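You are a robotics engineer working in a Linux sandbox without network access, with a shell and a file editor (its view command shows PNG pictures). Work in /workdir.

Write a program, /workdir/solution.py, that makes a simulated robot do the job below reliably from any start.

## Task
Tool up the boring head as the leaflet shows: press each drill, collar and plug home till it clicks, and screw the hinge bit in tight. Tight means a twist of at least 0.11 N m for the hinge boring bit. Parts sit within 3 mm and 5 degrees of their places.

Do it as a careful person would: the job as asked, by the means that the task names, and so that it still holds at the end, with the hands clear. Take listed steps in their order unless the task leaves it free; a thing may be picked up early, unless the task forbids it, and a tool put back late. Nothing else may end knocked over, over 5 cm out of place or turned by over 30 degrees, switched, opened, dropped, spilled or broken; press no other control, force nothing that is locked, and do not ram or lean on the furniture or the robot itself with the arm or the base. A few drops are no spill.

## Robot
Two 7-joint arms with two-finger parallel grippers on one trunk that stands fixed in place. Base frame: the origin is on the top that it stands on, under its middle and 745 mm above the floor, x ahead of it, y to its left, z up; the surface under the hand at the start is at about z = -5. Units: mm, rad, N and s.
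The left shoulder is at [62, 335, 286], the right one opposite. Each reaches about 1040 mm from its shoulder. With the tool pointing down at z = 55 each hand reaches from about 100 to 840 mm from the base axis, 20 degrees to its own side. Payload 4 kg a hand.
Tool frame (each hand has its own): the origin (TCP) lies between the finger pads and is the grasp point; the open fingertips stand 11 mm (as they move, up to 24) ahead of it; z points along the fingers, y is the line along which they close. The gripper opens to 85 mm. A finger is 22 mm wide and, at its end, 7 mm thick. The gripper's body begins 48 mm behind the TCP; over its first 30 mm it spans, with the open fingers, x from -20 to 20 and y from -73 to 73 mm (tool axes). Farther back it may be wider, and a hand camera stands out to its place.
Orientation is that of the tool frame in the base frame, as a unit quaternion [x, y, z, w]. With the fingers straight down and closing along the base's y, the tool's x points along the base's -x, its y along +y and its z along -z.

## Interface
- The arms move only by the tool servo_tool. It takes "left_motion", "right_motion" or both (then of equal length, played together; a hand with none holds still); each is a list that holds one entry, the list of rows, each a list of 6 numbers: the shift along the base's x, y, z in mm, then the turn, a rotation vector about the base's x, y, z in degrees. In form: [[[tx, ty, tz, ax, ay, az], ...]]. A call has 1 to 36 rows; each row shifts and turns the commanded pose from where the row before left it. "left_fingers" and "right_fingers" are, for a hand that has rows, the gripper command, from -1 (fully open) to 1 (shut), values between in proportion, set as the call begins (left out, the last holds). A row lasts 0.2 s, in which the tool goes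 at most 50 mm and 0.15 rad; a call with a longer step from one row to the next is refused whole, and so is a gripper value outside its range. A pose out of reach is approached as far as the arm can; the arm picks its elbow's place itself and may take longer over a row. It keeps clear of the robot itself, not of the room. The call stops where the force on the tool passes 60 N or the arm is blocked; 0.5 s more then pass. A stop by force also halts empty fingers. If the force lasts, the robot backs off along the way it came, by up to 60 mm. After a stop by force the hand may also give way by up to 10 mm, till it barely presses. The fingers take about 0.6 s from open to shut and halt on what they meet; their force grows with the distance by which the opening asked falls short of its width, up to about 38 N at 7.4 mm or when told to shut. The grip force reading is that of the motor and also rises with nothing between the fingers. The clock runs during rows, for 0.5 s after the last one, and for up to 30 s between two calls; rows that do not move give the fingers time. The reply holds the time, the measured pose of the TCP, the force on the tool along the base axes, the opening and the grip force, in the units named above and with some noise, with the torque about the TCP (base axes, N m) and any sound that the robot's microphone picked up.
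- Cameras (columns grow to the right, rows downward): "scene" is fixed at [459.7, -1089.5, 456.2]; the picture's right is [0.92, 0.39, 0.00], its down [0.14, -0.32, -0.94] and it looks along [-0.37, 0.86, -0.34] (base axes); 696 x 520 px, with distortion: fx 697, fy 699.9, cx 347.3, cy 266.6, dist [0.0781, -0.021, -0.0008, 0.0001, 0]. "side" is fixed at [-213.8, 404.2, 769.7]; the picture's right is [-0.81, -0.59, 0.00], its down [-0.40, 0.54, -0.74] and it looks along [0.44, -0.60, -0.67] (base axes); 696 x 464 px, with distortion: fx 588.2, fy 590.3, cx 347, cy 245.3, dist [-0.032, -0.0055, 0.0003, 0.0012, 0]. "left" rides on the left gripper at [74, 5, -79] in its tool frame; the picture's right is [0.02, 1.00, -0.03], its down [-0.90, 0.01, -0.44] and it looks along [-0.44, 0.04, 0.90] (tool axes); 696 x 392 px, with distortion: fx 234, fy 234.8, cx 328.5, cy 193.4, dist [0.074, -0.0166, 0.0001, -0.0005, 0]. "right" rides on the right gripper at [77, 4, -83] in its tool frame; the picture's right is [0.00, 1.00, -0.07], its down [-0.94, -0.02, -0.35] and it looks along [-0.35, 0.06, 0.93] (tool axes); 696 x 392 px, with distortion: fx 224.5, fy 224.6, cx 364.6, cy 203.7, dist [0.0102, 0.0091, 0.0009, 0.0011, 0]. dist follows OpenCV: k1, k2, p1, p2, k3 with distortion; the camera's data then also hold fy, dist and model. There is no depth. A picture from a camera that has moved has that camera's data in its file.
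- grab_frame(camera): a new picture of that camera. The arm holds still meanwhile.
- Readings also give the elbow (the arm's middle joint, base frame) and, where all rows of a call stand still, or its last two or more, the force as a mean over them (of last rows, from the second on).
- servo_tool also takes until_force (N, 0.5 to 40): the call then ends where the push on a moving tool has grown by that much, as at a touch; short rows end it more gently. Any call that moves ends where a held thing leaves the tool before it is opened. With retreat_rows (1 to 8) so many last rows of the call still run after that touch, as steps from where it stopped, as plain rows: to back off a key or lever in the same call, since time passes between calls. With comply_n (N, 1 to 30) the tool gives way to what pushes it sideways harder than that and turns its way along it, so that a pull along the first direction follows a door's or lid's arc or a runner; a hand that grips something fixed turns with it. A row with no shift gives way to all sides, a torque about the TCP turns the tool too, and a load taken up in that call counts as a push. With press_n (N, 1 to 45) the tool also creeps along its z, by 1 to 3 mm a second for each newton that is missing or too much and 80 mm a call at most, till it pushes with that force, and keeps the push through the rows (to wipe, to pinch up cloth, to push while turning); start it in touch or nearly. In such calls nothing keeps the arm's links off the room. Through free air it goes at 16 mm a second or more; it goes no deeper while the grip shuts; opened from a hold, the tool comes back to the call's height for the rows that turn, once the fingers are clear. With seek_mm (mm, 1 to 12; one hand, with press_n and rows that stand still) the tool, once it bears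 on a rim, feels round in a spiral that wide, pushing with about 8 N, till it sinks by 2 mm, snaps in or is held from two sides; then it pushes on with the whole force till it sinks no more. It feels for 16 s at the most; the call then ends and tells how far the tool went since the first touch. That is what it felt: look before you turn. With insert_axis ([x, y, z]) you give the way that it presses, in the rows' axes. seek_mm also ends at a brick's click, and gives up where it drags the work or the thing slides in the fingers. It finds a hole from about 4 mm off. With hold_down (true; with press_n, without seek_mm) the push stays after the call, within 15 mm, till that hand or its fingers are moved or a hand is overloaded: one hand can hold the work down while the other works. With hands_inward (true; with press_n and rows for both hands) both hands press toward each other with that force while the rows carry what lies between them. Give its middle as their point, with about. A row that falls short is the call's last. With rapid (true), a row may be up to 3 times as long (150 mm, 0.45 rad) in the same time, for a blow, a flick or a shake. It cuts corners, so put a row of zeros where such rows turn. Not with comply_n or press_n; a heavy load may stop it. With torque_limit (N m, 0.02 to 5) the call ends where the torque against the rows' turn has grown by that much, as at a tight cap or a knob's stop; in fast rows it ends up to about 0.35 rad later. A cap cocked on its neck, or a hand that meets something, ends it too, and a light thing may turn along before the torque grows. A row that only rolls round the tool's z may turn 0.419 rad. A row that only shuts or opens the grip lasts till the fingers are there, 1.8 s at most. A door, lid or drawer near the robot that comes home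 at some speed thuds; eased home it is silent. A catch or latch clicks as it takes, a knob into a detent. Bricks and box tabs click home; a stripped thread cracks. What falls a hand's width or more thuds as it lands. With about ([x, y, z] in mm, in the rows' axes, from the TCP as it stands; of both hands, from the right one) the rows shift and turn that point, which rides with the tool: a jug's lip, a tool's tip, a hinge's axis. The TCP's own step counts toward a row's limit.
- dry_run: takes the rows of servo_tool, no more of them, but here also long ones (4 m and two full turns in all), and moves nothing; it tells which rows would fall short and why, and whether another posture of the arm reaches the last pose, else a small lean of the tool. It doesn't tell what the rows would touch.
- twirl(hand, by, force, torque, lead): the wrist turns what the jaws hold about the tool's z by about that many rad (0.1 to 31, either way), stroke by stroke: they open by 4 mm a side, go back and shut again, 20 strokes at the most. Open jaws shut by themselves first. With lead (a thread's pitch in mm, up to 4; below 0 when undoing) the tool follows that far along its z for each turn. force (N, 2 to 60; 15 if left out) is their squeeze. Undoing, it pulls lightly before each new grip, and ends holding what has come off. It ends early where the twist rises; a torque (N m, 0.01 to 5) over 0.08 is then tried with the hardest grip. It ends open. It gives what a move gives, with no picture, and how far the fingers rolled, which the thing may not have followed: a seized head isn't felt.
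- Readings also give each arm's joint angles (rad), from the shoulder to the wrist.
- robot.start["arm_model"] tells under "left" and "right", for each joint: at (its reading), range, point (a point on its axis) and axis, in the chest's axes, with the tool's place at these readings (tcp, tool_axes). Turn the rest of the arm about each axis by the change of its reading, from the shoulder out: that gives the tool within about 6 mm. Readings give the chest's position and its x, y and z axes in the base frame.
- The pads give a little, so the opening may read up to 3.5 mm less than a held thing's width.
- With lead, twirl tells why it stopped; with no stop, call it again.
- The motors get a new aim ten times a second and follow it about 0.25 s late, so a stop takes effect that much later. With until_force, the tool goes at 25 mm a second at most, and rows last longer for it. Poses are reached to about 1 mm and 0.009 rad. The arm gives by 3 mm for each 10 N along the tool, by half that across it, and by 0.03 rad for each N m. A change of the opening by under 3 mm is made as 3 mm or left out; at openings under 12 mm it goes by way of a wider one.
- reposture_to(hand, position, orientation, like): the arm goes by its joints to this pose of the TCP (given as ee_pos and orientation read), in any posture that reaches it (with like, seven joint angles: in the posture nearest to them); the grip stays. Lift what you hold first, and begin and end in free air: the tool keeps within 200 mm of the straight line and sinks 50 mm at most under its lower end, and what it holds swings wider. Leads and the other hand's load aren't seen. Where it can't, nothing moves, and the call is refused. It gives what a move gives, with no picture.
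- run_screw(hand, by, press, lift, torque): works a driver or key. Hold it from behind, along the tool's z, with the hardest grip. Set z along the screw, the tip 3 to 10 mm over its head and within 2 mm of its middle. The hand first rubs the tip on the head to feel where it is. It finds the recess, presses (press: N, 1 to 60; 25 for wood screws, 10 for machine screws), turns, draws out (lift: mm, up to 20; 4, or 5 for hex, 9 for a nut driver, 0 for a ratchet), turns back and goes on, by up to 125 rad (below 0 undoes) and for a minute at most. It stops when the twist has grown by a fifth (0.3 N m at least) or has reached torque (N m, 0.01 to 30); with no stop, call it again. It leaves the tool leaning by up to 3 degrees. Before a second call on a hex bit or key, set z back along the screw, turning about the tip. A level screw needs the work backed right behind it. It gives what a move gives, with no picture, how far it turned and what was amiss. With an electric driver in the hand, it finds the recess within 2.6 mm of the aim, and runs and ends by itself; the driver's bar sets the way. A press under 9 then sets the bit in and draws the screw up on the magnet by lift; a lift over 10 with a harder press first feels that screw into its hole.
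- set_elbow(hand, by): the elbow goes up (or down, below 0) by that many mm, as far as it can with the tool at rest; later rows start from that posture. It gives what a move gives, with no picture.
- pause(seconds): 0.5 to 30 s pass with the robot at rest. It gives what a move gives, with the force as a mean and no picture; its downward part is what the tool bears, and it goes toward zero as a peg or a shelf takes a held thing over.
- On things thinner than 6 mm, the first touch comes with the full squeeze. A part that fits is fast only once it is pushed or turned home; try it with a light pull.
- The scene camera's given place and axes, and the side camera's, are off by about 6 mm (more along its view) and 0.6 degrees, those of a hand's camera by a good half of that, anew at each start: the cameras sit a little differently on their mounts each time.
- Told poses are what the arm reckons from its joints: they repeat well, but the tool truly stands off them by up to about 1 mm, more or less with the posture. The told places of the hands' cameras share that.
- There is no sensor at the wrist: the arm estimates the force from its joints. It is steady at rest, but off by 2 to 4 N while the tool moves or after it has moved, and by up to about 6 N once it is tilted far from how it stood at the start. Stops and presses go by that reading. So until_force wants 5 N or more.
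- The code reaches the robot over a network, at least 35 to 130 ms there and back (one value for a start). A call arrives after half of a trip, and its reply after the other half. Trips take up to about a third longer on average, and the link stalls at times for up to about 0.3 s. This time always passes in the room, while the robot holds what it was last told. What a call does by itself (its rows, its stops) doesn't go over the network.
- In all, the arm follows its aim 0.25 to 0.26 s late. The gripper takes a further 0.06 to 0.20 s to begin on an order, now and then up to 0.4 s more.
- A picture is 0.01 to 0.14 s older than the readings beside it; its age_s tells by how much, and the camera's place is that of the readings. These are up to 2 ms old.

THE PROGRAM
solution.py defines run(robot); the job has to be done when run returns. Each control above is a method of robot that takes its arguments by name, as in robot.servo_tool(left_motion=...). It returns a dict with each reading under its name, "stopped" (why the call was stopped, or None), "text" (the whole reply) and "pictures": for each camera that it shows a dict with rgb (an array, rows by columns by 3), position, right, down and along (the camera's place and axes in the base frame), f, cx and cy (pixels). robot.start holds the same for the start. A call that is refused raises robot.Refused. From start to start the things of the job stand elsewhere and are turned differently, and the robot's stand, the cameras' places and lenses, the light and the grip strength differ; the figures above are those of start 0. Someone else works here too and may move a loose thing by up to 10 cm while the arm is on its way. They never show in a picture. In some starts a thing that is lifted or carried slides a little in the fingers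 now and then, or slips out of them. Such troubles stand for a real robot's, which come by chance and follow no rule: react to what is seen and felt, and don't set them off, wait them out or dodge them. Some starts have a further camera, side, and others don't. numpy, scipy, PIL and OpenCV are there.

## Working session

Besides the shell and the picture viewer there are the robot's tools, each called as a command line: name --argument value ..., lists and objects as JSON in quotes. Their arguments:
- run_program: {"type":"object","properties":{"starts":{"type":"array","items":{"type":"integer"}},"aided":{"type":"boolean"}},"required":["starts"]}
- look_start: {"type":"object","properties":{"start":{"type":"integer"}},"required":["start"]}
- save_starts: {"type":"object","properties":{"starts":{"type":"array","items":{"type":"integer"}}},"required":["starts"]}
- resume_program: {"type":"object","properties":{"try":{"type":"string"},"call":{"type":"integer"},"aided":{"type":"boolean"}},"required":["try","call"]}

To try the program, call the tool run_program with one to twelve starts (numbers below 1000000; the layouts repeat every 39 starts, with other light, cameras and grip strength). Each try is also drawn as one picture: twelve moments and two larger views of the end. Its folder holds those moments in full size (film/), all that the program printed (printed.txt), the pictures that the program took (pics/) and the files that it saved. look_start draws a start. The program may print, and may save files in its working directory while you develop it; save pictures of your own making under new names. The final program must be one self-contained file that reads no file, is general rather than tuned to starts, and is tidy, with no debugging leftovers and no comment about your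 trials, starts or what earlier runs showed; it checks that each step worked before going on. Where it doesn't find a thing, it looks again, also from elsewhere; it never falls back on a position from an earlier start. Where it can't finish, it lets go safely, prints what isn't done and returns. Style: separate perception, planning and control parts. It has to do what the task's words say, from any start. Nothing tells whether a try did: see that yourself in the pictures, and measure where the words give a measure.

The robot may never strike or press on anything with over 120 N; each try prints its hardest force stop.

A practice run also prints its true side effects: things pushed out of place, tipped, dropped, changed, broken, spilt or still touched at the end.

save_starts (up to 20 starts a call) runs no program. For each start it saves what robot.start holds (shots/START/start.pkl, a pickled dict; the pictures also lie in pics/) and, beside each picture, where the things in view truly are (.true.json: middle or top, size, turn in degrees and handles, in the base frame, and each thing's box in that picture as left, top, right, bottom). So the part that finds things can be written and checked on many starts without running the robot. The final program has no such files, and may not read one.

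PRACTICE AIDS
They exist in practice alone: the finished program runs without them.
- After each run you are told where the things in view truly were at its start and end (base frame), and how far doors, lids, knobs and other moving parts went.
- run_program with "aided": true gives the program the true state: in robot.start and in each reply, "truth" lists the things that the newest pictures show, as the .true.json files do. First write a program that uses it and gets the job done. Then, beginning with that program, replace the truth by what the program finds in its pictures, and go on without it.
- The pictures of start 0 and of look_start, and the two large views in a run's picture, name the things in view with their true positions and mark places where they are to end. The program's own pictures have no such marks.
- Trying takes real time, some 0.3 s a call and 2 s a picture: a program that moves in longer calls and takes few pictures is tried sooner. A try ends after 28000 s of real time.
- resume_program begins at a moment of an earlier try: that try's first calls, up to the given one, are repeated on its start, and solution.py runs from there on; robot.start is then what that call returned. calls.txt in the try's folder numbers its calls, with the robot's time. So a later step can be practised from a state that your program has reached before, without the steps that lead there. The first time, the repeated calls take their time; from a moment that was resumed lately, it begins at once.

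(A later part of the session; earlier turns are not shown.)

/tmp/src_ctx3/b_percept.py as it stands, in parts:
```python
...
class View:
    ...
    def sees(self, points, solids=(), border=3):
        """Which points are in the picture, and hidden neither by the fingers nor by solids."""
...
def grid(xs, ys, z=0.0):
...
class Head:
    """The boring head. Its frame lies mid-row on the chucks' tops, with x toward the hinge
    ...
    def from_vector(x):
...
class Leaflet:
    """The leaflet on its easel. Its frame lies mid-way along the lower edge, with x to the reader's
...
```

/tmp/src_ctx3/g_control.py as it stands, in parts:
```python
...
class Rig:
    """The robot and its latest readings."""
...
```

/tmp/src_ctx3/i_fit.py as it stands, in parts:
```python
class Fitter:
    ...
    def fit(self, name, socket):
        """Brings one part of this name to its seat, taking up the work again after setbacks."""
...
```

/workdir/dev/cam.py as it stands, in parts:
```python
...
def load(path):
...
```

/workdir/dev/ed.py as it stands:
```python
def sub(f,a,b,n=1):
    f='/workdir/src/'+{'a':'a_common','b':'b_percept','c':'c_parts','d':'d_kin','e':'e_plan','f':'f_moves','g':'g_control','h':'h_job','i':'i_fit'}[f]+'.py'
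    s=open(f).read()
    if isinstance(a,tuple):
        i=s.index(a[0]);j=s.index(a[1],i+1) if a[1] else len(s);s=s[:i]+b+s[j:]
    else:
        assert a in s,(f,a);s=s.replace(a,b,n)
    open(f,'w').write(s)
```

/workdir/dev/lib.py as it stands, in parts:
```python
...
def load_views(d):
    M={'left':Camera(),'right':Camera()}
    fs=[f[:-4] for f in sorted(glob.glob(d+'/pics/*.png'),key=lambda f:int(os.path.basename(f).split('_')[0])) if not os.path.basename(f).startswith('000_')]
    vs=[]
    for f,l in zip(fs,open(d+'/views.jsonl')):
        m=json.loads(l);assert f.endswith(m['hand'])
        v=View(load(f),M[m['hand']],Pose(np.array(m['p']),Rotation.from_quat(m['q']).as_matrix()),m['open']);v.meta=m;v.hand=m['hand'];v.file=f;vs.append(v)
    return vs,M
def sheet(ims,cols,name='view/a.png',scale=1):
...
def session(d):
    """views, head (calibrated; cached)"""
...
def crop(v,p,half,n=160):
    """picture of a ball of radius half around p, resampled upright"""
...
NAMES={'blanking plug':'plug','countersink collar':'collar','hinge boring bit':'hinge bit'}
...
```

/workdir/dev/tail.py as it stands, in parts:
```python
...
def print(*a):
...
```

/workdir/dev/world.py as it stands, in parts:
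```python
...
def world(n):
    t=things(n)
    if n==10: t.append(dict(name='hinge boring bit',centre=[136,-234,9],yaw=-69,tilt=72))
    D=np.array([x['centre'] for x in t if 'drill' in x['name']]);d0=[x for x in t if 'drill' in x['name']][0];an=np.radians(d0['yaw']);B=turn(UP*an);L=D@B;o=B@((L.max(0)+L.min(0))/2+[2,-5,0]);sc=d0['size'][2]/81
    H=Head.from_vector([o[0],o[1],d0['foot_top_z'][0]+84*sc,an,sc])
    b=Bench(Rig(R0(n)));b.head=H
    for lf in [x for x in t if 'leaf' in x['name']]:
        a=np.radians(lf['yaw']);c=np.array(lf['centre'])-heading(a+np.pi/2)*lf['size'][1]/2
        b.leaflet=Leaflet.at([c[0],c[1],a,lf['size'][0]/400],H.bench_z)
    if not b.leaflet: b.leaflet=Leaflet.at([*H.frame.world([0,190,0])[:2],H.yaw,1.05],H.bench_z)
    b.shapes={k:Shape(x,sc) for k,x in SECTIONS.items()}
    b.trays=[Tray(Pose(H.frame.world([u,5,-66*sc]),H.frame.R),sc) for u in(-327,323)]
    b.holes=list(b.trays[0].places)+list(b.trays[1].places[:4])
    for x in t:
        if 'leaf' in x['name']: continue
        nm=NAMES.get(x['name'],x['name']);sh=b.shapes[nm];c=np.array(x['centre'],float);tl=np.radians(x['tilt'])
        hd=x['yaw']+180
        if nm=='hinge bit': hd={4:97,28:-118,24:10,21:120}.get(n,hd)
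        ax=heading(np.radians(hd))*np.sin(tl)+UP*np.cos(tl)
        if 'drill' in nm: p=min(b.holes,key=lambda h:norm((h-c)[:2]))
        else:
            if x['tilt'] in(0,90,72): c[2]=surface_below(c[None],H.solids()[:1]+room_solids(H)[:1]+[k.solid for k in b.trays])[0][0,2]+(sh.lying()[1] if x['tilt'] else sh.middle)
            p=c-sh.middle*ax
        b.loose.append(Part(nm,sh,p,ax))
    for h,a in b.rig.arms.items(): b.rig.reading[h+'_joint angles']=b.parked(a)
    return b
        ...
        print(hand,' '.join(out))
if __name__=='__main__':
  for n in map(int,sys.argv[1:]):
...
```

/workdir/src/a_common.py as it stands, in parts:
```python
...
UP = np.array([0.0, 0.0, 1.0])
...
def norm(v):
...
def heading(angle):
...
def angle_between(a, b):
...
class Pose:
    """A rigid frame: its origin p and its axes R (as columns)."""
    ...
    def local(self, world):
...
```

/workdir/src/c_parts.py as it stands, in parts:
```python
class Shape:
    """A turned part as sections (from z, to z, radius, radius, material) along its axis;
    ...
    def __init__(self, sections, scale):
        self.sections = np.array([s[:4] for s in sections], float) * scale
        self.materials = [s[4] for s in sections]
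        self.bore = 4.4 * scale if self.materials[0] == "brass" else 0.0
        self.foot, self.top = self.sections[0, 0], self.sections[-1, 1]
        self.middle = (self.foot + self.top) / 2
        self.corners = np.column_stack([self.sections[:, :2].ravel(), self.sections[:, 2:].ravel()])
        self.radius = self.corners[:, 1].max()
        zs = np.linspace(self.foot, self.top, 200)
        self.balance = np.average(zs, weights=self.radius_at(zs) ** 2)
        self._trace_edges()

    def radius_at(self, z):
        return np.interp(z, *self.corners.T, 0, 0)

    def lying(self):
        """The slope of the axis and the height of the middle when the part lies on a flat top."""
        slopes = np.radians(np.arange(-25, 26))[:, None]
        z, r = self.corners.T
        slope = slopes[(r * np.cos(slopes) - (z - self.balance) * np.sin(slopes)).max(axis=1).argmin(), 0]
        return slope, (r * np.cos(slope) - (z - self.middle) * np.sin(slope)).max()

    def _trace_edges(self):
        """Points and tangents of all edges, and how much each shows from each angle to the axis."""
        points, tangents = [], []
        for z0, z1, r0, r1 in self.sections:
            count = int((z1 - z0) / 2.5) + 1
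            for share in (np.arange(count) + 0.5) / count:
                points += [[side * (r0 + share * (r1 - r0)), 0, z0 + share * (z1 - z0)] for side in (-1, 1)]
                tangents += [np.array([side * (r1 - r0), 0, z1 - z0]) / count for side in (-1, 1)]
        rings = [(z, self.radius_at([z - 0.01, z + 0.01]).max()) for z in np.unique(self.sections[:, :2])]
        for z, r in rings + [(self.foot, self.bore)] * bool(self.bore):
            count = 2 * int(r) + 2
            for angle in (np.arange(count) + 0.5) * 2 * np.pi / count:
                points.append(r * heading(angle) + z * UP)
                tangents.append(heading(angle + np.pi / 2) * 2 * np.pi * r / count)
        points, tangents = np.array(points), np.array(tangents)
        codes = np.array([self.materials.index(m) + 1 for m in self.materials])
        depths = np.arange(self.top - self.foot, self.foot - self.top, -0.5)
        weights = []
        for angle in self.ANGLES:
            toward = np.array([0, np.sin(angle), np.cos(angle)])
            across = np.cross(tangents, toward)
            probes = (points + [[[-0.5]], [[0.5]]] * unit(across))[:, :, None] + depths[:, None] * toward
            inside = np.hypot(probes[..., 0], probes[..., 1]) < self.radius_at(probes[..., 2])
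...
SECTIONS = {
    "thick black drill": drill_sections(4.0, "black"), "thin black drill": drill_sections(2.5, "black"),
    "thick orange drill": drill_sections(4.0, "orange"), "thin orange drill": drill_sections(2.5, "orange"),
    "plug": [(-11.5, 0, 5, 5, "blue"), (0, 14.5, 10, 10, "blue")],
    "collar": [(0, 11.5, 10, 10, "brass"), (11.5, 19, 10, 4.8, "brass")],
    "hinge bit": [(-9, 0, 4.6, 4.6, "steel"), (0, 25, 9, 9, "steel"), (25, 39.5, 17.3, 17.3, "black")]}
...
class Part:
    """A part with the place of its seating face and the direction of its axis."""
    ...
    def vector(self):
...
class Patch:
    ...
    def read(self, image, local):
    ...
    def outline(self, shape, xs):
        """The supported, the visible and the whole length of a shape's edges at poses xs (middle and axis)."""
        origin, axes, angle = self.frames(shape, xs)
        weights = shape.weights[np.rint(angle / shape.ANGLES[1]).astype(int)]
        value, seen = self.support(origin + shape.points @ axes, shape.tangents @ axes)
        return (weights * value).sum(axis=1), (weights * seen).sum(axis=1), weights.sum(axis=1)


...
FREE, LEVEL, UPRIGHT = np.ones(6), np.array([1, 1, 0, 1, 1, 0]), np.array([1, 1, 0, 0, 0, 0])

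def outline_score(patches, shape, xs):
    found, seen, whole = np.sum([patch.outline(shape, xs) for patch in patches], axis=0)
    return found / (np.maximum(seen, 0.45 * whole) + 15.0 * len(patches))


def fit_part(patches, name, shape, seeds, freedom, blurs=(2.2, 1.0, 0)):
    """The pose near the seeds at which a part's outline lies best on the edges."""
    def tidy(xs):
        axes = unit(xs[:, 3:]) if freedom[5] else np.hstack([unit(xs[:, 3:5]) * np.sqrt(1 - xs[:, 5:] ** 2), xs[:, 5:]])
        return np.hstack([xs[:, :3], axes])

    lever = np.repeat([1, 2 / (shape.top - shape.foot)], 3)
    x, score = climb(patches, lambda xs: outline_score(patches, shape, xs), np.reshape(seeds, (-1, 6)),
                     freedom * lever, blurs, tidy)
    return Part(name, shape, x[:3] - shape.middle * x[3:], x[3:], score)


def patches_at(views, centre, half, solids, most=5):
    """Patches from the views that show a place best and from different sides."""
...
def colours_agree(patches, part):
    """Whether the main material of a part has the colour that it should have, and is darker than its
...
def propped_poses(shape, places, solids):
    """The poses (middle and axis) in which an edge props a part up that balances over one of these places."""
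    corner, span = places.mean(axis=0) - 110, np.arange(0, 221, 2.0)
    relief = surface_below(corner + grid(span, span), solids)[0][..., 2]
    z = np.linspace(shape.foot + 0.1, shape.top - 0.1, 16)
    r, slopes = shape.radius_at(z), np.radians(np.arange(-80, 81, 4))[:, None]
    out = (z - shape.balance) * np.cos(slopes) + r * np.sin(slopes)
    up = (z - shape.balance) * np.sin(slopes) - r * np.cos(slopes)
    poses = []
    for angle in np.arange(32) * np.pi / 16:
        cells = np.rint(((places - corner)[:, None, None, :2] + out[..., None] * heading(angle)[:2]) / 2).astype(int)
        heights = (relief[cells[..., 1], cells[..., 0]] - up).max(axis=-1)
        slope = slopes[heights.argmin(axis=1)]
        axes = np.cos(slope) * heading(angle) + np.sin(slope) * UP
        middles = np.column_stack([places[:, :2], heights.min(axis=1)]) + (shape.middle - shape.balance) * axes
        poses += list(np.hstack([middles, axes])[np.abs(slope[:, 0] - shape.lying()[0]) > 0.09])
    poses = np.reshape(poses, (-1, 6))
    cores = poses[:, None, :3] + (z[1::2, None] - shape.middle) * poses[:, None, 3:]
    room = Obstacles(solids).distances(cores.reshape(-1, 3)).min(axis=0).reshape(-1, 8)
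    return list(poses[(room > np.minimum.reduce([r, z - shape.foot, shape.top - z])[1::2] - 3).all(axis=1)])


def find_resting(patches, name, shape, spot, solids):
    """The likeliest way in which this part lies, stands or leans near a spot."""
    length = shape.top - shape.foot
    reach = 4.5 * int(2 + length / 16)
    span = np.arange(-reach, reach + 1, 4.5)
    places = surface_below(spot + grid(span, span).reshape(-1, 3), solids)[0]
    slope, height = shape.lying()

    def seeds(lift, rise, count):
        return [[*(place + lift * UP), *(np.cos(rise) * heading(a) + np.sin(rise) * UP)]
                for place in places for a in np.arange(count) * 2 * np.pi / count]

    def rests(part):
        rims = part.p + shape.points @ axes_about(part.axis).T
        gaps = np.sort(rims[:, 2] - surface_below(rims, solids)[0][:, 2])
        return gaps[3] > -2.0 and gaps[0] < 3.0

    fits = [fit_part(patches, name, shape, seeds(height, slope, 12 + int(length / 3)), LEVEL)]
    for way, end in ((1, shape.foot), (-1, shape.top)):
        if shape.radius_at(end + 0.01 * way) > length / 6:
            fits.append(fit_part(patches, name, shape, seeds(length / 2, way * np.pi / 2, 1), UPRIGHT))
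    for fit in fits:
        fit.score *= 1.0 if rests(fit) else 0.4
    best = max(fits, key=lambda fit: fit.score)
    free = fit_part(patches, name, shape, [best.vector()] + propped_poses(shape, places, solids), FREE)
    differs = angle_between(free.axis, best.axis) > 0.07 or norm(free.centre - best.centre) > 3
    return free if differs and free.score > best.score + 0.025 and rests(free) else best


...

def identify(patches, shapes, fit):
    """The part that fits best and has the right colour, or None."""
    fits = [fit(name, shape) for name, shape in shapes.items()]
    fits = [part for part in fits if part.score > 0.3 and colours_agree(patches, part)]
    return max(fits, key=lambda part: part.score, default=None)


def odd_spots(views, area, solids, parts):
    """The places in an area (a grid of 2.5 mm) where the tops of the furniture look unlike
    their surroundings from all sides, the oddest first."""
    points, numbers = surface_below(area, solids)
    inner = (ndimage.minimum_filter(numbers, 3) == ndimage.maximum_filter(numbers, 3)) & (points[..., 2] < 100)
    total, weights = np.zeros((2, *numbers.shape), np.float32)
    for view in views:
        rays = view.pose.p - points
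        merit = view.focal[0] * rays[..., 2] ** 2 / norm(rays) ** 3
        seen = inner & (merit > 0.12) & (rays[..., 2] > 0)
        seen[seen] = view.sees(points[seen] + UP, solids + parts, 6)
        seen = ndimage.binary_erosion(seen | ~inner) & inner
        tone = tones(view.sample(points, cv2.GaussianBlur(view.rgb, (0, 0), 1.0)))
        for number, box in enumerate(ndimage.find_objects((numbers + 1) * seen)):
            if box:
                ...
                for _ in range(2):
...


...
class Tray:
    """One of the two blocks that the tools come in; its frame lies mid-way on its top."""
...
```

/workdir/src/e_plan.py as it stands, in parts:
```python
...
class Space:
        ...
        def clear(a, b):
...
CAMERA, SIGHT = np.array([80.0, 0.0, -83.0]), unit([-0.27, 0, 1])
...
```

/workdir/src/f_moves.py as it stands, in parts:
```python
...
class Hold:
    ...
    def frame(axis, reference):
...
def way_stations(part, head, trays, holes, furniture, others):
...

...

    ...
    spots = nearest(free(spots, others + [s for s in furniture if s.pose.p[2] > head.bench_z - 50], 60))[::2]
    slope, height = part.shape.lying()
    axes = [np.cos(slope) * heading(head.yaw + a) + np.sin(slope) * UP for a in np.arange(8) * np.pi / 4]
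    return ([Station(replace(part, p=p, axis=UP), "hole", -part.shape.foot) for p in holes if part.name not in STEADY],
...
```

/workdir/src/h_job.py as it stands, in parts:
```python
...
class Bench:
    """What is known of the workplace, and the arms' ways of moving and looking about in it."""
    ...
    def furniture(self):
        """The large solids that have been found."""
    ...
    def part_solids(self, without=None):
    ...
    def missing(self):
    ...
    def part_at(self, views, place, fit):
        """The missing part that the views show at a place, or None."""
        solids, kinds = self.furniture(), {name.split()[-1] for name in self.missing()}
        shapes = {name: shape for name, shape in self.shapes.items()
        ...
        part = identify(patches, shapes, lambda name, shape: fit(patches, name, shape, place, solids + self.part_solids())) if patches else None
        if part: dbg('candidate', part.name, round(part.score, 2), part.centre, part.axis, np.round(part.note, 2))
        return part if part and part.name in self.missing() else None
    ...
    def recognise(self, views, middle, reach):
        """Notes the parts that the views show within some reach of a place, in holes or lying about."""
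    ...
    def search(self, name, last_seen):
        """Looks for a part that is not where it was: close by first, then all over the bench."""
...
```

```bash
cd /workdir && cat > dev/d.sh <<'E'
for d in runs/$1_start*; do echo "== ${d#*start} ok $(grep -c 'STEP OK' $d/log.txt)"; awk '$1+0>0{n=$1} /^!!/&&!/on purpose/{print n, $0}' $d/log.txt | sed 's/!! //; s/STEP FAILED/FAILED/; s/no way was found.*/NOROUTE/; s/thin //g; s/thick //g; s/the //g; s/is not where it was/moved/; s/stopped (.* hand): //' | cut -c1-${2:-70} | uniq -c -f1 | sed 's/^ *1 //; s/^ *//' | head -${3:-16} | tr '\n' ';'; echo; done
E
sh dev/d.sh 022
```

```text
== 0 ok 7
176 black drill moved;255 FAILED black drill 0 no black drill was found;736 FAILED black drill 6 no black drill was found;16 743 orange drill moved;1800 FAILED orange drill 7 orange drill could not be fitted;
== 23 ok 11
4 132 black drill moved;2 834 plug moved;1124 FAILED hinge bit 9 NOROUTE;
== 26 ok 7
195 FAILED black drill 0 no black drill was found;224 black drill slipped in fingers;660 FAILED black drill 6 no black drill was found;894 FAILED plug 8 no plug was found;959 FAILED hinge bit 9 NOROUTE;
== 27 ok 10
619 FAILED black drill 6 no black drill was found;15 868 plug could not be gripped;1214 FAILED plug 8 plug could not be fitted;
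== 28 ok 8
125 FAILED black drill 0 NOROUTE;16 134 black drill moved;208 FAILED black drill 2 black drill could not be fitted;275 right arm stopped on its way: held thing left tool; commanded pose;2 293 black drill moved;2 471 orange drill could not be gripped;3 537 orange drill moved;604 orange drill could not be gripped;763 black drill slipped in fingers;780 black drill moved;831 black drill slipped in fingers;2 1018 plug moved;16 1184 no clear way for arm;1184 FAILED plug 8 plug could not be fitted;
== 29 ok 6
202 FAILED black drill 0 no black drill was found;314 black drill moved;15 416 orange drill moved;703 orange drill slipped in fingers;703 FAILED orange drill 5 orange drill could not be fitted;789 FAILED black drill 6 no black drill was found;903 FAILED orange drill 7 no orange drill was found;909 plug moved;1124 left arm stopped on its way: held thing left tool; commanded pose;1210 hinge bit could not be gripped;
== 30 ok 8
2 305 black drill could not be gripped;353 FAILED black drill 4 NOROUTE;444 FAILED orange drill 5 no orange drill was found;530 FAILED black drill 6 no black drill was found;583 orange drill moved;1061 hinge bit moved;1101 FAILED hinge bit 9 NOROUTE;
== 4 ok 6
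208 reposture_to was refused: it found no way there; nothing moved;234 FAILED black drill 0 no black drill was found;433 reposture_to was refused: it found no way there; nothing moved;465 FAILED black drill 4 no black drill was found;678 FAILED black drill 6 no black drill was found;820 right arm stopped on its way: held thing left tool; commanded pose;1070 FAILED plug 8 no plug was found;1155 FAILED hinge bit 9 NOROUTE;
```

```bash
cd /workdir && export OMP_NUM_THREADS=1 OPENBLAS_NUM_THREADS=1 && cat > dev/drops.py <<'E'
exec(open('/workdir/dev/world.py').read().split("if __name__")[0])
class R1:
    def __init__(s,r): s.start=r
_sh={}
def restore(f):
    d=pickle.load(open(f,'rb'));b=Bench(Rig(R1(d['reading'])));b.head=H=Head.from_vector(d['head'])
    b.leaflet=Leaflet(Pose(*d['leaf'][:2]),d['leaf'][2]);b.trays=[Tray(Pose(*t),H.scale) for t in d['trays']];b.holes=d['holes']
    if H.scale not in _sh: _sh[H.scale]={k:Shape(x,H.scale) for k,x in SECTIONS.items()}
    b.shapes=_sh[H.scale]
    b.loose,b.fitted=[[Part(n,b.shapes[n],p,a) for n,p,a in d[k]] for k in('loose','fitted')]
    return b,d
def events(run):
    out=[]
    for d in sorted(glob.glob(f'runs/{run}_start*')):
        ms=[json.loads(l) for l in open(d+'/views.jsonl')];fs=sorted(glob.glob(d+'/drop_*.pkl'));ns=[int(f[-8:-4]) for f in fs]
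        log=open(d+'/log.txt').read().split('# DROP')[1:]
        for f,n,lg in zip(fs,ns,log):
            D=pickle.load(open(f,'rb'));known=[p for nm,p,a in D['loose']+D['fitted'] if nm==D['name']]
            lg1=re.split('# MOVE|STEP',lg)[0];n1=int(re.findall(r'^(\d+) ',lg1,re.M)[-1])
            idx=[i for i,m in enumerate(ms) if n<m['n']<=n1];T=[]
            for i in idx:
                for t in ms[i]['truth'] or []:
                    if NAMES.get(t['name'],t['name'])==D['name'] and all(norm(np.array(t['centre'])-p)>24 for p in known): T.append(t)
            res=re.search(r'STEP (OK|FAILED.*)',lg);res=res[1] if res else '?'
            res='OK' if res=='OK' else 'NOROUTE' if 'no way' in res else 'NOTFOUND' if 'was found' in res else 'LOOP'
            out.append(dict(d=d,f=f,n=n,name=D['name'],idx=idx,t=T[-1] if T else None,t0=T[0] if T else None,res=res,lg=lg1,H=Head.from_vector(D['head']),at=D['at']))
    return out
if __name__=='__main__':
    for e in events(sys.argv[1]):
        t=e['t'];H=e['H'];c=re.findall(r'# found .*? ([0-9.]+) \[(.*?)\]',e['lg'])
        if e['res']=='OK' and len(sys.argv)<3: continue
        s=f"{e['d'].split('start')[1]}:{e['n']} {e['name'].split()[-1]} {e['res']} "
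        if t: l=H.frame.local(t['centre'])+[0,0,92*H.scale];s+=f"{l.astype(int).tolist()} tilt {t['tilt']} yaw {(t['yaw']-np.degrees(H.yaw)+180)%360-180:.0f} d{norm((e['at']-t['centre'])[:2]):.0f} mv{norm(np.subtract(t['centre'],e['t0']['centre'])):.0f} "+' '.join(f"{a}/{norm(np.array(b.split(),float)-t['centre']):.0f}" for a,b in c[-2:])
        print(s)
E
python3 dev/drops.py 022
```

```text
Traceback (most recent call last):
  File "/workdir/dev/drops.py", line 29, in <module>
    for e in events(sys.argv[1]):
             ~~~~~~^^^^^^^^^^^^^
  File "/workdir/dev/drops.py", line 19, in events
    lg1=re.split('# MOVE|STEP',lg)[0];n1=int(re.findall(r'^(\d+) ',lg1,re.M)[-1])
                                             ~~~~~~~~~~~~~~~~~~~~~~~~~~~~~~~^^^^
IndexError: list index out of range
```

```bash
cd /workdir && export OMP_NUM_THREADS=1 OPENBLAS_NUM_THREADS=1 && python3 - <<'E'
s=open('dev/drops.py').read()
s=s.replace("n1=int(re.findall(r'^(\\d+) ',lg1,re.M)[-1])","n1=int(([n]+re.findall(r'^(\\d+) ',lg1,re.M))[-1])")
s=s.replace("idx=[i for i,m in enumerate(ms) if n<m['n']<=n1];T=[]\n            for i in idx:","idx=[i for i,m in enumerate(ms) if n<m['n']<=n1];T=[]\n            for i in idx or [i for i,m in enumerate(ms) if n<m['n']][:3]:")
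s=s.replace("res='OK' if res=='OK' else","res='OTHER' if not idx else 'OK' if res=='OK' else")
open('dev/drops.py','w').write(s)
E
python3 dev/drops.py 022 all | sed 's/, /,/g' | paste - - | cut -c1-200
```

```text
0:108 drill NOTFOUND [-353,-2,32] tilt 90 yaw 89 d192 mv0 0.38/2 0.36/2	0:274 drill OTHER [-84,0,107] tilt 0 yaw -45 d209 mv162 
0:311 drill OTHER [-111,76,7] tilt 90 yaw 97 d90 mv0 	0:350 drill OK [246,48,62] tilt 0 yaw 7 d35 mv445 0.33/362 0.38/444
0:568 drill OK [-80,76,7] tilt 90 yaw 94 d17 mv0 0.43/2 0.42/1	0:1819 plug OTHER [-14,-104,12] tilt 180 yaw 127 d38 mv0 
0:1912 plug OK [-7,-97,9] tilt 90 yaw 161 d40 mv0 0.55/1 0.56/1	0:2010 bit OTHER 
23:110 drill OK [322,-165,7] tilt 90 yaw 1 d144 mv0 0.46/227 0.47/261	23:273 drill OTHER [-206,57,7] tilt 90 yaw 80 d105 mv0 
23:314 drill OTHER [-55,0,108] tilt 0 yaw 30 d244 mv224 	23:356 drill OK [-206,57,7] tilt 90 yaw 80 d545 mv496 0.3/367 0.38/495
23:495 drill OK [-226,-36,21] tilt 122 yaw 94 d38 mv0 0.42/2 0.42/2	23:596 drill OK [-242,133,7] tilt 90 yaw 77 d23 mv0 0.45/2 0.39/2
23:682 drill OK [-163,118,7] tilt 90 yaw -74 d28 mv0 0.41/0 0.4/1	23:756 plug OTHER [322,5,37] tilt 0 yaw 120 d747 mv763 
23:859 plug OK [-477,50,12] tilt 180 yaw 71 d12 mv0 0.66/1 0.66/1	23:959 collar OTHER [-146,0,118] tilt 0 yaw 0 d336 mv381 
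23:1021 collar OK [226,34,9] tilt 90 yaw -89 d43 mv0 0.45/1 0.46/0	23:1111 bit NOROUTE [-400,-76,23] tilt 180 yaw 167 d46 mv0 0.54/1 0.54/1
26:105 drill NOTFOUND [-259,36,65] tilt 0 yaw 7 d30 mv0 	26:210 drill OTHER [269,36,97] tilt 1 yaw -14 d491 mv508 
26:276 drill OTHER [-351,15,34] tilt 90 yaw 82 d142 mv0 	26:316 drill OK [363,-10,65] tilt 0 yaw -0 d40 mv577 0.47/718 0.33/577
26:461 drill OK [-358,-2,34] tilt 90 yaw 28 d39 mv0 0.32/133 0.38/1	26:673 drill OK [-336,28,34] tilt 90 yaw -34 d18 mv0 0.5/1 0.41/1
26:752 plug OTHER [-58,84,15] tilt 135 yaw -45 d72 mv0 	26:909 collar OTHER [215,-53,10] tilt 0 yaw -146 d54 mv0 
26:947 bit NOROUTE [-244,-88,24] tilt 180 yaw -75 d65 mv0 0.54/1 0.52/1	27:129 drill OK [-288,23,32] tilt 90 yaw 49 d65 mv0 0.41/2 0.37/2
27:217 drill OTHER [-238,-3,22] tilt 61 yaw -28 d84 mv0 	27:254 drill OTHER [-188,149,8] tilt 90 yaw -63 d74 mv0 
27:290 drill OK [-238,-3,22] tilt 61 yaw -28 d360 mv374 0.49/375 0.43/375	27:398 drill OK [-290,150,8] tilt 90 yaw -87 d79 mv0 0.45/1 0.39/2
27:497 drill NOTFOUND [-217,-61,7] tilt 90 yaw 44 d64 mv0 0.3/189	27:640 drill OK [458,-118,8] tilt 90 yaw 173 d195 mv0 0.48/2 0.41/2
27:752 plug OTHER [200,-119,9] tilt 90 yaw 134 d467 mv421 	27:1105 plug LOOP [-223,-31,10] tilt 90 yaw 119 d13 mv0 0.58/1 0.52/1
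27:1231 collar OTHER [-143,0,116] tilt 0 yaw 34 d369 mv372 	27:1299 collar OK [311,-128,9] tilt 90 yaw 118 d107 mv0 0.5/2 0.55/1
27:1371 bit OK [-340,-99,13] tilt 72 yaw -2 d68 mv0 0.56/2 0.5/1	28:111 drill NOROUTE [217,-3,8] tilt 90 yaw -158 d46 mv0 0.42/1 0.38/2
28:221 drill OTHER [-56,0,111] tilt 0 yaw -90 d186 mv186 	28:261 drill OTHER [-258,103,8] tilt 90 yaw 14 d99 mv0 
28:498 drill OK [-205,15,7] tilt 90 yaw 172 d50 mv0 0.43/1 0.37/1	28:716 drill OK [-295,106,8] tilt 90 yaw 59 d29 mv0 0.45/2 0.4/2
28:917 drill OK [47,185,8] tilt 90 yaw 162 d183 mv0 0.48/2 0.39/1	28:1036 plug OK [-64,129,10] tilt 90 yaw 152 d296 mv283 0.6/1 0.63/282
28:1199 collar OTHER [68,0,121] tilt 0 yaw 36 d149 mv302 	28:1239 bit OK [-550,-148,13] tilt 72 yaw 130 d126 mv0 0.36/74 0.49/2
29:110 drill NOTFOUND [-225,-5,8] tilt 90 yaw -159 d51 mv0 	29:216 drill OTHER [-209,-48,10] tilt 84 yaw -44 d40 mv0 
29:256 drill OTHER [-55,0,110] tilt 0 yaw 30 d241 mv236 	29:295 drill OK [-209,-48,10] tilt 84 yaw -44 d378 mv353 0.49/353 0.44/353
29:804 drill NOTFOUND [358,18,33] tilt 90 yaw -97 d75 mv0 	29:925 plug OK [309,-79,13] tilt 180 yaw 121 d39 mv404 0.68/2 0.65/2
29:1057 plug OK [-111,-82,13] tilt 180 yaw -112 d42 mv0 0.6/2 0.59/1	29:1238 bit OK [-226,-88,13] tilt 72 yaw 18 d57 mv0 0.4/1 0.4/1
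30:113 drill OK [-354,239,8] tilt 90 yaw -99 d197 mv0 0.49/1 0.42/1	30:207 drill OTHER [-86,0,110] tilt 0 yaw -75 d75 mv122 
30:246 drill OTHER [-56,0,110] tilt 0 yaw -30 d143 mv191 	30:283 drill NOROUTE [-191,-12,49] tilt 0 yaw 1 d411 mv367 0.37/366 0.36/366
30:545 drill OK [214,-8,8] tilt 90 yaw 3 d55 mv0 0.4/2 0.37/1	30:646 plug OTHER [-271,5,38] tilt 0 yaw -134 d222 mv297 
30:763 plug OK [-448,18,13] tilt 180 yaw -67 d227 mv0 0.63/1 0.61/1	30:907 collar OTHER [-148,0,119] tilt 0 yaw 14 d392 mv441 
30:975 collar OK [261,77,9] tilt 90 yaw -35 d123 mv0 0.59/0 0.57/0	30:1089 bit NOROUTE [-245,114,24] tilt 180 yaw 117 d46 mv0 0.65/1 0.62/1
4:122 drill NOTFOUND [-219,4,26] tilt 75 yaw -83 d28 mv0 0.54/144	4:254 drill OTHER [-89,0,114] tilt 0 yaw 0 d313 mv473 
4:293 drill OTHER [-316,21,35] tilt 90 yaw -25 d58 mv0 	4:331 drill NOTFOUND [-471,-257,9] tilt 90 yaw -140 d707 mv745 0.4/321 0.42/321
4:480 drill OK [-318,11,35] tilt 90 yaw -31 d74 mv0 0.43/2 0.42/2	4:695 drill OK [-229,133,9] tilt 90 yaw -98 d73 mv0 0.47/2 0.39/2
4:807 plug OTHER [492,182,14] tilt 180 yaw 43 d687 mv625 	4:965 plug NOTFOUND [-838,-1360,-728] tilt 90 yaw 143 d1389 mv0 
4:1086 collar OTHER [185,-151,11] tilt 90 yaw -2 d99 mv0 	4:1135 bit NOROUTE [-475,-27,25] tilt 180 yaw 178 d76 mv0 0.39/246 0.59/1
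```

```bash
cd /workdir && export OMP_NUM_THREADS=1 OPENBLAS_NUM_THREADS=1 && cat > dev/cases.py <<'E'
exec(open('/workdir/dev/drops.py').read().split("if __name__=='__main__':\n    for e")[0])
def cases(run):
    out=[]
    for d in sorted(glob.glob(f'runs/{run}_start*')):
        ms=[json.loads(l) for l in open(d+'/views.jsonl')];fs=sorted(glob.glob(d+'/drop_*.pkl'))
        if not fs: continue
        ns=[int(f[-8:-4]) for f in fs];H=Head.from_vector(pickle.load(open(fs[0],'rb'))['head'])
        L=open(d+'/log.txt').read().split('\n');sv=set()
        for i,l in enumerate(L):
            if ' LOOK ' in l and ' repos ' in L[i-2] and 'motion=[0,0,0,0,0,0,1]' in L[i-1]: sv.add(int(l.split()[-1]))
        first=[t for m in ms if m['n']<ns[0] for t in m['truth']];C=[]
        for i,m in enumerate(ms):
            if m['n']<ns[0] or i not in sv: continue
            R=Rotation.from_quat(m['q']).as_matrix();cam=m['p']+R@CAMERA;s=R@SIGHT;tg=cam+s*(H.bench_z-cam[2])/s[2]
            for t in m['truth']:
                c=np.array(t.get('centre',[0,0,-999]));l=H.frame.local(c)
                if 'leaf' in t['name'] or c[2]<-50 or any(norm(c-u['centre'])<6 for u in first) or (abs(l[1])<3 and l[2]>-3 and t['tilt']<3) or norm((tg-c)[:2])>200: continue
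                k=next((k for k in C if k['t']['name']==t['name'] and norm(c-k['t']['centre'])<5),None)
                if not k: k=dict(d=d,t=t,idx=[],tg=tg,H=H,name=NAMES.get(t['name'],t['name']),f=fs[max(j for j,n in enumerate(ns) if n<m['n'])]);C.append(k)
                k['idx'].append(i)
        out+=[k for k in C if len(k['idx'])>=2]
    for k in out:
        t,H=k['t'],k['H'];k['tag']=f"{k['d'][5:].replace('_start',':')}:{k['idx'][0]} {k['name']} {(H.frame.local(t['centre'])+[0,0,92*H.scale]).astype(int).tolist()} t{t['tilt']} y{(t['yaw']-np.degrees(H.yaw)+180)%360-180:.0f}".replace(', ',',')
    return out
_ses={}
def setup(k):
    if k['d'] not in _ses: _ses.clear();_ses[k['d']]=session(k['d'])[0]
    vs=_ses[k['d']];b,D=restore(k['f']);V=[vs[i] for i in k['idx']]
    T=[t for v in V[:2] for t in v.meta['truth']];c=np.array(k['t']['centre'])
    b.loose=[p for p in b.loose+b.fitted if any(norm(p.centre-t['centre'])<6 for t in T) and norm(p.centre-c)>6];b.fitted=[]
    b.missing=lambda: [] if len(b.loose)>b.n0 else [k['name']]
    b.n0=len(b.loose);k['others']=[np.array(t['centre']) for t in T if NAMES.get(t['name'],t['name'])==k['name']]
    return b,V,c
if __name__=='__main__':
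    K=cases(sys.argv[1]);part,parts=int(sys.argv[2]),int(sys.argv[3]);K=K[part*len(K)//parts:(part+1)*len(K)//parts];ok=[]
    for k in K:
        b,V,c=setup(k);LOG=[]
        dbg=lambda *a:LOG.append(a)
        b.missing=lambda: [k['name']]
        for n in(2,4):
            b.recognise(V[:n],k['tg'],230);new=b.loose[b.n0:];b.loose=b.loose[:b.n0]
            good=[p for p in new if norm(p.centre-c)<5 and abs(np.degrees(angle_between(p.axis,UP))-k['t']['tilt'])<12];bad=[p for p in new if all(norm(p.centre-o)>5 for o in k['others'])]
            if bad: print('  false',k['tag'],n,[(round(p.score,2),(b.head.frame.local(p.centre)+[0,0,92*b.head.scale]).astype(int).tolist(),round(p.axis[2],2)) for p in bad])
            if good: ok.append(good[0].score);break
        else:
            u,v,_=b.head.frame.local(k['tg']);sp=odd_spots(V[:4],b.head.frame.world(grid(np.arange(u-230,u+230,2.5),np.arange(v-230,v+230,2.5))),b.furniture(),b.part_solids())
            ds=norm((sp-c)[:,:2]);r=np.flatnonzero(ds<35)
            print('MISS',k['tag'],len(V),'spot',[(int(i),int(ds[i])) for i in r[:2]],[(a[1],a[2],round(norm(a[3]-c))) for a in LOG if a[0]=='candidate' and norm(a[3]-c)<40][-2:],flush=True)
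    print(len(ok),'of',len(K),np.sort(ok)[:10])
E
(python3 dev/cases.py 022 0 2 > /tmp/a.txt 2>&1 & python3 dev/cases.py 022 1 2 > /tmp/b.txt 2>&1; wait); cat /tmp/a.txt /tmp/b.txt | sed 's/np.float64//g; s/, /,/g'
```

```text
Still running in the background as job /tmp/bash_jobs.1000/4cfb76b6e845 (pid 6561).
```

```bash
cat /tmp/bash_jobs.1000/4cfb76b6e845/stdout | cut -c1-210
```

```text
MISS 022:0:27 thick black drill [-353,-2,32] t90 y89 18 spot [(11,34)] []
MISS 022:0:79 thin black drill [246,48,62] t0 y7 104 spot [(5,27),(11,22)] []
  false 022:0:127 thin orange drill [-80,76,7] t90 y94 2 [(0.32,[-192,9,7],(0.0))]
  false 022:23:27 thick black drill [322,-165,7] t90 y1 2 [(0.46,[147,-36,72],(0.0)),(0.36,[360,65,33],(0.63))]
  false 022:23:27 thick black drill [322,-165,7] t90 y1 4 [(0.36,[360,65,33],(0.63)),(0.34,[175,-37,46],(0.99))]
MISS 022:23:27 thick black drill [322,-165,7] t90 y1 7 spot [(2,4),(3,33)] [('thin black drill',0.39,2),('thin black drill',0.39,2)]
  false 022:23:70 thin black drill [287,36,32] t90 y57 2 [(0.35,[147,-43,10],(-0.17))]
  false 022:23:85 thin orange drill [-266,-4,32] t90 y84 2 [(0.42,[-364,59,32],(0.0))]
  false 022:23:114 thin black drill [-242,133,7] t90 y77 2 [(0.35,[-362,68,30],(0.09)),(0.31,[-136,35,72],(0.0))]
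MISS 022:23:145 plug [-431,123,14] t128 y94 5 spot [(0,4)] [('plug',0.41,5),('plug',0.35,4)]
  false 022:23:188 collar [226,34,9] t90 y-89 2 [(0.37,[365,76,9],(0.0))]
MISS 022:26:27 thick black drill [-259,36,65] t0 y7 16 spot [(8,12)] []
  false 022:26:70 thin black drill [363,-10,65] t0 y-0 4 [(0.35,[123,227,7],(-0.11))]
MISS 022:26:70 thin black drill [363,-10,65] t0 y-0 16 spot [(8,19)] []
  false 022:26:101 thin orange drill [-358,-2,34] t90 y28 2 [(0.42,[-359,1,33],(-0.1))]
  false 022:27:52 thin black drill [122,94,8] t90 y-36 2 [(0.3,[40,36,70],(0.0))]
  false 022:27:90 thin black drill [-217,-61,7] t90 y44 2 [(0.3,[-359,68,18],(0.23))]
MISS 022:27:90 thin black drill [-217,-61,7] t90 y44 48 spot [(0,8)] []
MISS 022:27:120 thick orange drill [458,-118,8] t90 y173 7 spot [(0,25)] []
  false 022:27:203 thin black drill [-211,-59,8] t90 y-130 2 [(0.4,[-429,40,13],(0.03))]
  false 022:27:203 thin black drill [-211,-59,8] t90 y-130 4 [(0.4,[-429,40,13],(0.03)),(0.32,[-67,30,70],(0.0))]
MISS 022:27:203 thin black drill [-211,-59,8] t90 y-130 8 spot [(0,32),(1,14)] []
  false 022:27:221 thin black drill [-215,-70,7] t90 y53 2 [(0.4,[-174,39,41],(0.98))]
MISS 022:27:221 thin black drill [-215,-70,7] t90 y53 26 spot [(1,5)] []
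  false 022:28:27 thick black drill [217,-3,8] t90 y-158 2 [(0.32,[184,5,13],(0.0))]
  false 022:28:64 thin black drill [5,209,8] t90 y-76 2 [(0.38,[183,-18,37],(0.74))]
36 of 46 [0.33 0.35 0.37 0.39 0.4  0.41 0.41 0.42 0.42 0.43]
  false 022:28:77 thin black drill [2,205,8] t90 y89 2 [(0.42,[122,51,13],(0.0)),(0.35,[-26,47,13],(0.0))]
  false 022:28:81 thin orange drill [-207,18,8] t90 y-10 2 [(0.43,[-196,25,17],(0.42))]
  false 022:28:93 thin black drill [-258,103,8] t90 y14 2 [(0.37,[-310,84,7],(0.0))]
  false 022:28:158 thin black drill [-295,106,8] t90 y59 2 [(0.34,[-102,34,74],(0.0))]
  false 022:28:170 thin black drill [-296,35,33] t89 y-78 2 [(0.34,[-443,75,18],(0.0))]
  false 022:28:179 thin black drill [-260,54,33] t89 y-27 4 [(0.32,[-373,-66,26],(0.63))]
MISS 022:29:27 thick black drill [-225,-5,8] t90 y-159 11 spot [(2,21),(3,7)] []
  false 022:29:27 plug [-191,-43,20] t90 y-173 2 [(0.39,[-195,-49,11],(0.6))]
MISS 022:29:27 plug [-191,-43,20] t90 y-173 9 spot [(0,5)] [('plug',0.39,12)]
  false 022:29:66 thin black drill [106,108,8] t90 y62 2 [(0.36,[66,-1,109],(1.0)),(0.59,[-33,34,72],(0.0)),(0.34,[107,-87,7],(0.0))]
  false 022:29:79 thin black drill [-209,-48,10] t84 y-44 2 [(0.54,[-178,-246,133],(-0.32))]
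  false 022:29:79 thick black drill [-218,-2,8] t90 y-160 2 [(0.4,[-122,31,72],(0.0))]
MISS 022:29:210 thick orange drill [358,18,33] t90 y-97 15 spot [(0,2)] [('thin orange drill',0.5,2),('thin orange drill',0.5,2)]
  false 022:29:210 collar [374,-21,35] t0 y-80 2 [(0.6,[358,33,55],(-0.97)),(0.45,[265,74,10],(0.19))]
  false 022:30:27 thick black drill [-354,239,8] t90 y-99 2 [(0.37,[-177,11,70],(-0.05))]
  false 022:30:66 thin black drill [164,80,8] t90 y79 2 [(0.4,[323,68,36],(0.17))]
  false 022:30:74 thin black drill [-191,-12,49] t0 y1 2 [(0.33,[-230,-234,125],(0.11))]
  false 022:30:74 thin black drill [-191,-12,49] t0 y1 4 [(0.33,[-230,-234,125],(0.11))]
MISS 022:30:74 thin black drill [-191,-12,49] t0 y1 22 spot [(1,28),(4,27)] []
  false 022:30:75 hinge bit [-179,95,13] t72 y-132 2 [(0.48,[63,7,99],(0.12))]
  false 022:30:192 collar [261,77,9] t90 y-35 4 [(0.31,[368,75,10],(0.2))]
  false 022:4:27 thick black drill [-219,4,26] t75 y-83 2 [(0.58,[-87,37,73],(-0.12))]
MISS 022:4:67 thin black drill [205,51,41] t0 y4 18 spot [(3,20),(18,21)] []
  false 022:4:71 thin black drill [-471,-257,9] t90 y-140 2 [(0.41,[-253,-58,34],(0.0))]
MISS 022:4:71 thin black drill [-471,-257,9] t90 y-140 11 spot [(2,6)] []
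  false 022:4:210 hinge bit [-475,-27,25] t180 y178 2 [(0.34,[-498,-250,13],(0.31))]
41 of 47 [0.35 0.36 0.36 0.37 0.37 0.38 0.38 0.39 0.4  0.4 ]
```

```bash
cd /workdir && export OMP_NUM_THREADS=1 OPENBLAS_NUM_THREADS=1 && cat > dev/t.py <<'E'
exec(open('/workdir/dev/cases.py').read().split("if __name__=='__main__':\n    K=")[0])
K=cases('022');ims=[]
for tag in ['0:27 thick','27:90 thin','27:120 thick','29:27 thick','4:71 thin','23:145 plug','29:27 plug','26:27 thick']:
    k=next(k for k in K if k['tag'].startswith('022:'+tag));b,V,c=setup(k)
    ims+=[crop(v,c,55,170) for v in V[:3]]
sheet(ims,6)
E
python3 dev/t.py
```

```text
(no output)
```

View /workdir/view/a.png

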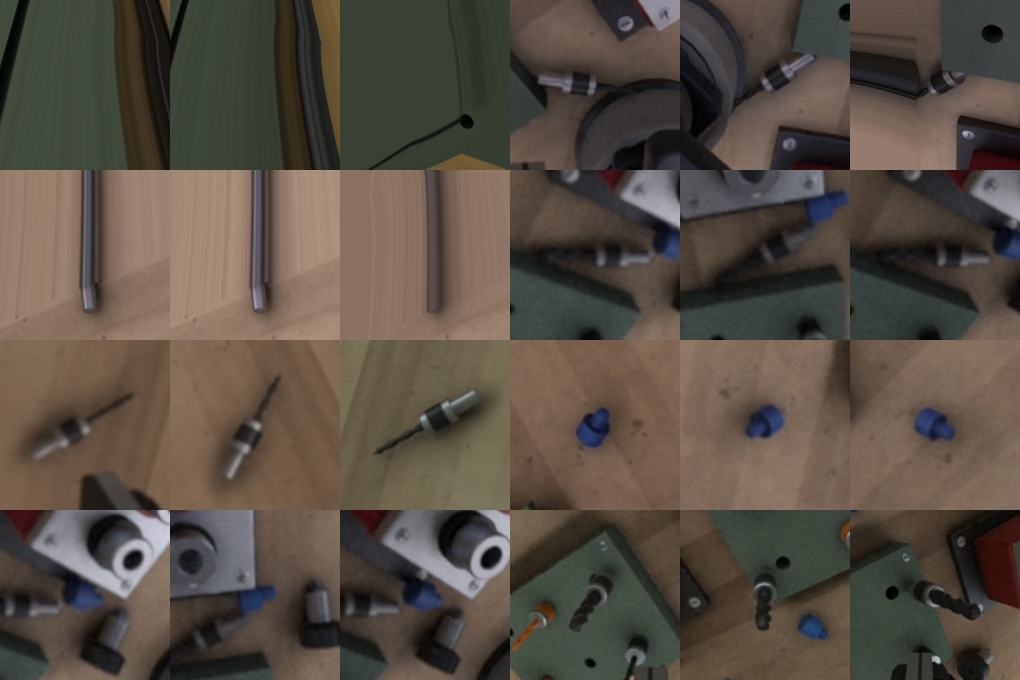

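```bash
cd /workdir && export OMP_NUM_THREADS=1 OPENBLAS_NUM_THREADS=1 && cat > dev/t.py <<'E'
from ed import sub
sub('c',('    def lying(self):','    def _trace_edges'),'''    def height(self, slope, z):
        """How high the axis is at z when the part touches a flat top with this slope."""
        along, r = self.corners.T
        return (r * np.cos(slope) - (along - z) * np.sin(slope)).max(axis=-1)

''')
sub('c','''        self._trace_edges()

''','''        slopes = np.radians(np.arange(-25, 26))
        self.lying_slope = slopes[self.height(slopes[:, None], self.balance).argmin()]
        self._trace_edges()

''')
sub('c','shape.lying()[0]','shape.lying_slope')
sub('c',('        points, tangents = [], []\n','        points, tangents = np.array'),'''        points, tangents, ends = [], [], []
        for (z0, z1, r0, r1), side in product(self.sections, (-1, 1)):
            count = int((z1 - z0) / 2.5) + 1
            for share in (np.arange(count) + 0.5) / count:
                points.append([side * (r0 + share * (r1 - r0)), 0, z0 + share * (z1 - z0)])
                tangents.append(np.array([side * (r1 - r0), 0, z1 - z0]) / count)
            ends.append(len(points))
        rings = [(z, self.radius_at([z - 0.01, z + 0.01]).max()) for z in np.unique(self.sections[:, :2])]
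        for z, r in rings + [(self.foot, self.bore)] * bool(self.bore):
            count = 2 * int(r) + 2
            for angle in (np.arange(count) + 0.5) * 2 * np.pi / count:
                points.append(r * heading(angle) + z * UP)
                tangents.append(heading(angle + np.pi / 2) * 2 * np.pi * r / count)
            ends.append(len(points))
        self.edge_starts = [0] + ends[:-1]
''')
sub('c','''        return (weights * value).sum(axis=1), (weights * seen).sum(axis=1), weights.sum(axis=1)
''','''        return np.add.reduceat([weights * value, weights * seen, weights], shape.edge_starts, axis=2)
''')
sub('c',"length of a shape's edges at poses xs (middle and axis)","length of each edge of a shape at poses xs (middle and axis)")
sub('c',('def outline_score(','def fit_part'),'''def outline_score(patches, shape, xs):
    """The share of an outline that lies on edges; support that is spread over all its edges counts most."""
    found, seen, whole = np.sum([patch.outline(shape, xs) for patch in patches], axis=0)
    found, seen = np.sqrt(np.maximum(found * seen, 0)).sum(axis=1), seen.sum(axis=1) + 1e-6
    return found ** 2 / seen / (np.maximum(seen, 0.45 * whole.sum(axis=1)) + 15.0 * len(patches))


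''')
sub('c',('    slope, height = shape.lying()\n','    def rests(part):'),'''
    def seeds(slope, count):
        lift = shape.height(slope, shape.middle) * UP
        return [[*(place + lift), *(np.cos(slope) * heading(a) + np.sin(slope) * UP)]
                for place in places for a in np.arange(count) * 2 * np.pi / count]

''')
sub('c',('    fits = [fit_part(patches, name, shape, seeds(height','    for fit in fits:'),'''    fits = [fit_part(patches, name, shape, seeds(shape.lying_slope, 12 + int(length / 2)), LEVEL)]
    for slope in [np.pi / 2] + [-np.pi / 2] * bool(length < 60):
        fits.append(fit_part(patches, name, shape, seeds(slope, 1), UPRIGHT))
''')
sub('c','''    free = fit_part(patches, name, shape, [best.vector()] + propped_poses(shape, places, solids), FREE)
''','''    tipped = seeds(-np.pi / 4, 12) if length < 30 else []
    free = fit_part(patches, name, shape, [best.vector()] + tipped + propped_poses(shape, places, solids), FREE)
''')
sub('f','''    slope, height = part.shape.lying()
''','''    slope = 0.0 if part.axis[2] < -0.8 else part.shape.lying_slope
    height = part.shape.height(slope, part.shape.middle)
''')
sub('h',('        solids, kinds = self.furniture()','        if part: dbg'),'''        names, solids = self.missing(), self.furniture() + self.part_solids()
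        if fit is find_in_hole and names:
            names = [name for name, shape in self.shapes.items() if shape.foot < 0]
        patches = patches_at(views, place + 15 * UP, 62, solids, 6) if names and views else []
        fits = [fit(patches, name, self.shapes[name], place, solids) for name in sorted(set(names)) if patches]
        part = max((p for p in fits if p.score > 0.25 and colours_agree(patches, p)), key=lambda p: p.score, default=None)
''')
sub('c',('def identify(','def odd_spots'),'')
import re
s=open('/workdir/dev/world.py').read().replace("sh.lying()[1]","sh.height(sh.lying_slope,sh.middle)");open('/workdir/dev/world.py','w').write(s)
s=open('/workdir/dev/cases.py').read()
s=s.replace("V=[vs[i] for i in k['idx']]\n","V=[vs[i] for i in k['idx']];V=[v for v in V if v.sees(np.array([k['t']['centre']],float),[],25)[0]] or V\n")
s=s[:s.index("if __name__=='__main__':\n    K=")]+'''if __name__=='__main__':
    K=sum([cases(r) for r in sys.argv[1].split(',')],[]);part,parts=int(sys.argv[2]),int(sys.argv[3]);K=K[part*len(K)//parts:(part+1)*len(K)//parts];ok={};fal={}
    for k in K:
        b,V,c=setup(k);b.missing=lambda: [k['name']];kind=k['name'].split(' ',1)[-1]
        for n in(2,4):
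            u,v,_=b.head.frame.local(k['tg']);sp=odd_spots(V[:n],b.head.frame.world(grid(np.arange(u-230,u+230,2.5),np.arange(v-230,v+230,2.5))),b.furniture(),b.part_solids())[:14]
            ds=norm((sp-c)[:,:2]);new=[b.part_at(V[:n],s,find_resting) for i,s in enumerate(sp) if ds[i]<40 or i<6 and n==2];new=[p for p in new if p]
            good=[p for p in new if norm(p.centre-c)<5 and abs(np.degrees(angle_between(p.axis,UP))-k['t']['tilt'])<12];bad=[p for p in new if all(norm(p.centre-o)>5 for o in k['others'])]
            fal.setdefault(kind,[]).extend(p.score for p in bad)
            if good: ok.setdefault(kind,[]).append(max(p.score for p in good));break
        else: print('MISS',k['tag'],len(V),'spot',[(int(i),int(ds[i])) for i in np.flatnonzero(ds<40)[:2]],[(round(p.score,2),round(norm(p.centre-c))) for p in new if norm(p.centre-c)<40],flush=True)
    for kind in ok: print(kind,len(ok[kind]),np.sort(ok[kind])[:8],np.median(ok[kind]).round(2),'false',len(fal[kind]),np.sort(fal[kind])[::-1][:8])
'''
open('/workdir/dev/cases.py','w').write(s)
E
PYTHONPATH=dev python3 dev/t.py; cat > dev/two.sh <<'E'
# usage: two.sh script arg  -> runs halves in parallel
export OMP_NUM_THREADS=1 OPENBLAS_NUM_THREADS=1
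python3 $1 $2 0 2 > /tmp/a.txt 2>&1 & python3 $1 $2 1 2 > /tmp/b.txt 2>&1; wait; cat /tmp/a.txt /tmp/b.txt | sed 's/np.float64//g; s/, /,/g' | cut -c1-220
E
time sh dev/two.sh dev/cases.py 022
```

```text
MISS 022:27:90 thin black drill [-217,-61,7] t90 y44 45 spot [(0,5)] []
MISS 022:27:203 thin black drill [-211,-59,8] t90 y-130 8 spot [(0,32),(1,14)] []
MISS 022:27:221 thin black drill [-215,-70,7] t90 y53 22 spot [(0,39),(1,5)] []
black drill 18 [0.3  0.3  0.32 0.34 0.34 0.36 0.37 0.38] 0.39 false 16 [0.69 0.46 0.46 0.44 0.38 0.38 0.32 0.32]
orange drill 11 [0.34 0.36 0.38 0.39 0.39 0.4  0.41 0.42] 0.4 false 3 [0.4  0.36 0.32]
plug 7 [0.54 0.56 0.57 0.6  0.65 0.66 0.68] 0.6 false 2 [0.3  0.28]
collar 4 [0.44 0.48 0.53 0.62] 0.5 false 2 [0.29 0.29]
bit 3 [0.52 0.53 0.54] 0.53 false 2 [0.4  0.25]
MISS 022:29:27 thick black drill [-225,-5,8] t90 y-159 11 spot [(2,21),(3,7)] []
MISS 022:29:27 plug [-191,-43,20] t90 y-173 7 spot [(0,5)] [(0.29,7)]
MISS 022:30:74 thin black drill [-191,-12,49] t0 y1 16 spot [(1,28),(3,27)] [(0.29,5)]
MISS 022:30:192 collar [261,77,9] t90 y-35 4 spot [(0,3)] [(0.42,0)]
MISS 022:4:71 thin black drill [-471,-257,9] t90 y-140 9 spot [(2,6)] []
plug 10 [0.48 0.49 0.51 0.57 0.58 0.59 0.61 0.67] 0.58 false 1 [0.29]
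black drill 14 [0.27 0.34 0.34 0.35 0.35 0.36 0.37 0.38] 0.38 false 15 [0.47 0.43 0.4  0.4  0.4  0.39 0.38 0.38]
orange drill 11 [0.33 0.34 0.35 0.35 0.35 0.39 0.4  0.43] 0.39 false 0 []
bit 5 [0.37 0.41 0.46 0.62 0.64] 0.46 false 1 [0.34]
collar 2 [0.55 0.55] 0.55 false 2 [0.59 0.28]
real	2m22.133s
user	4m30.799s
sys	0m6.729s
```

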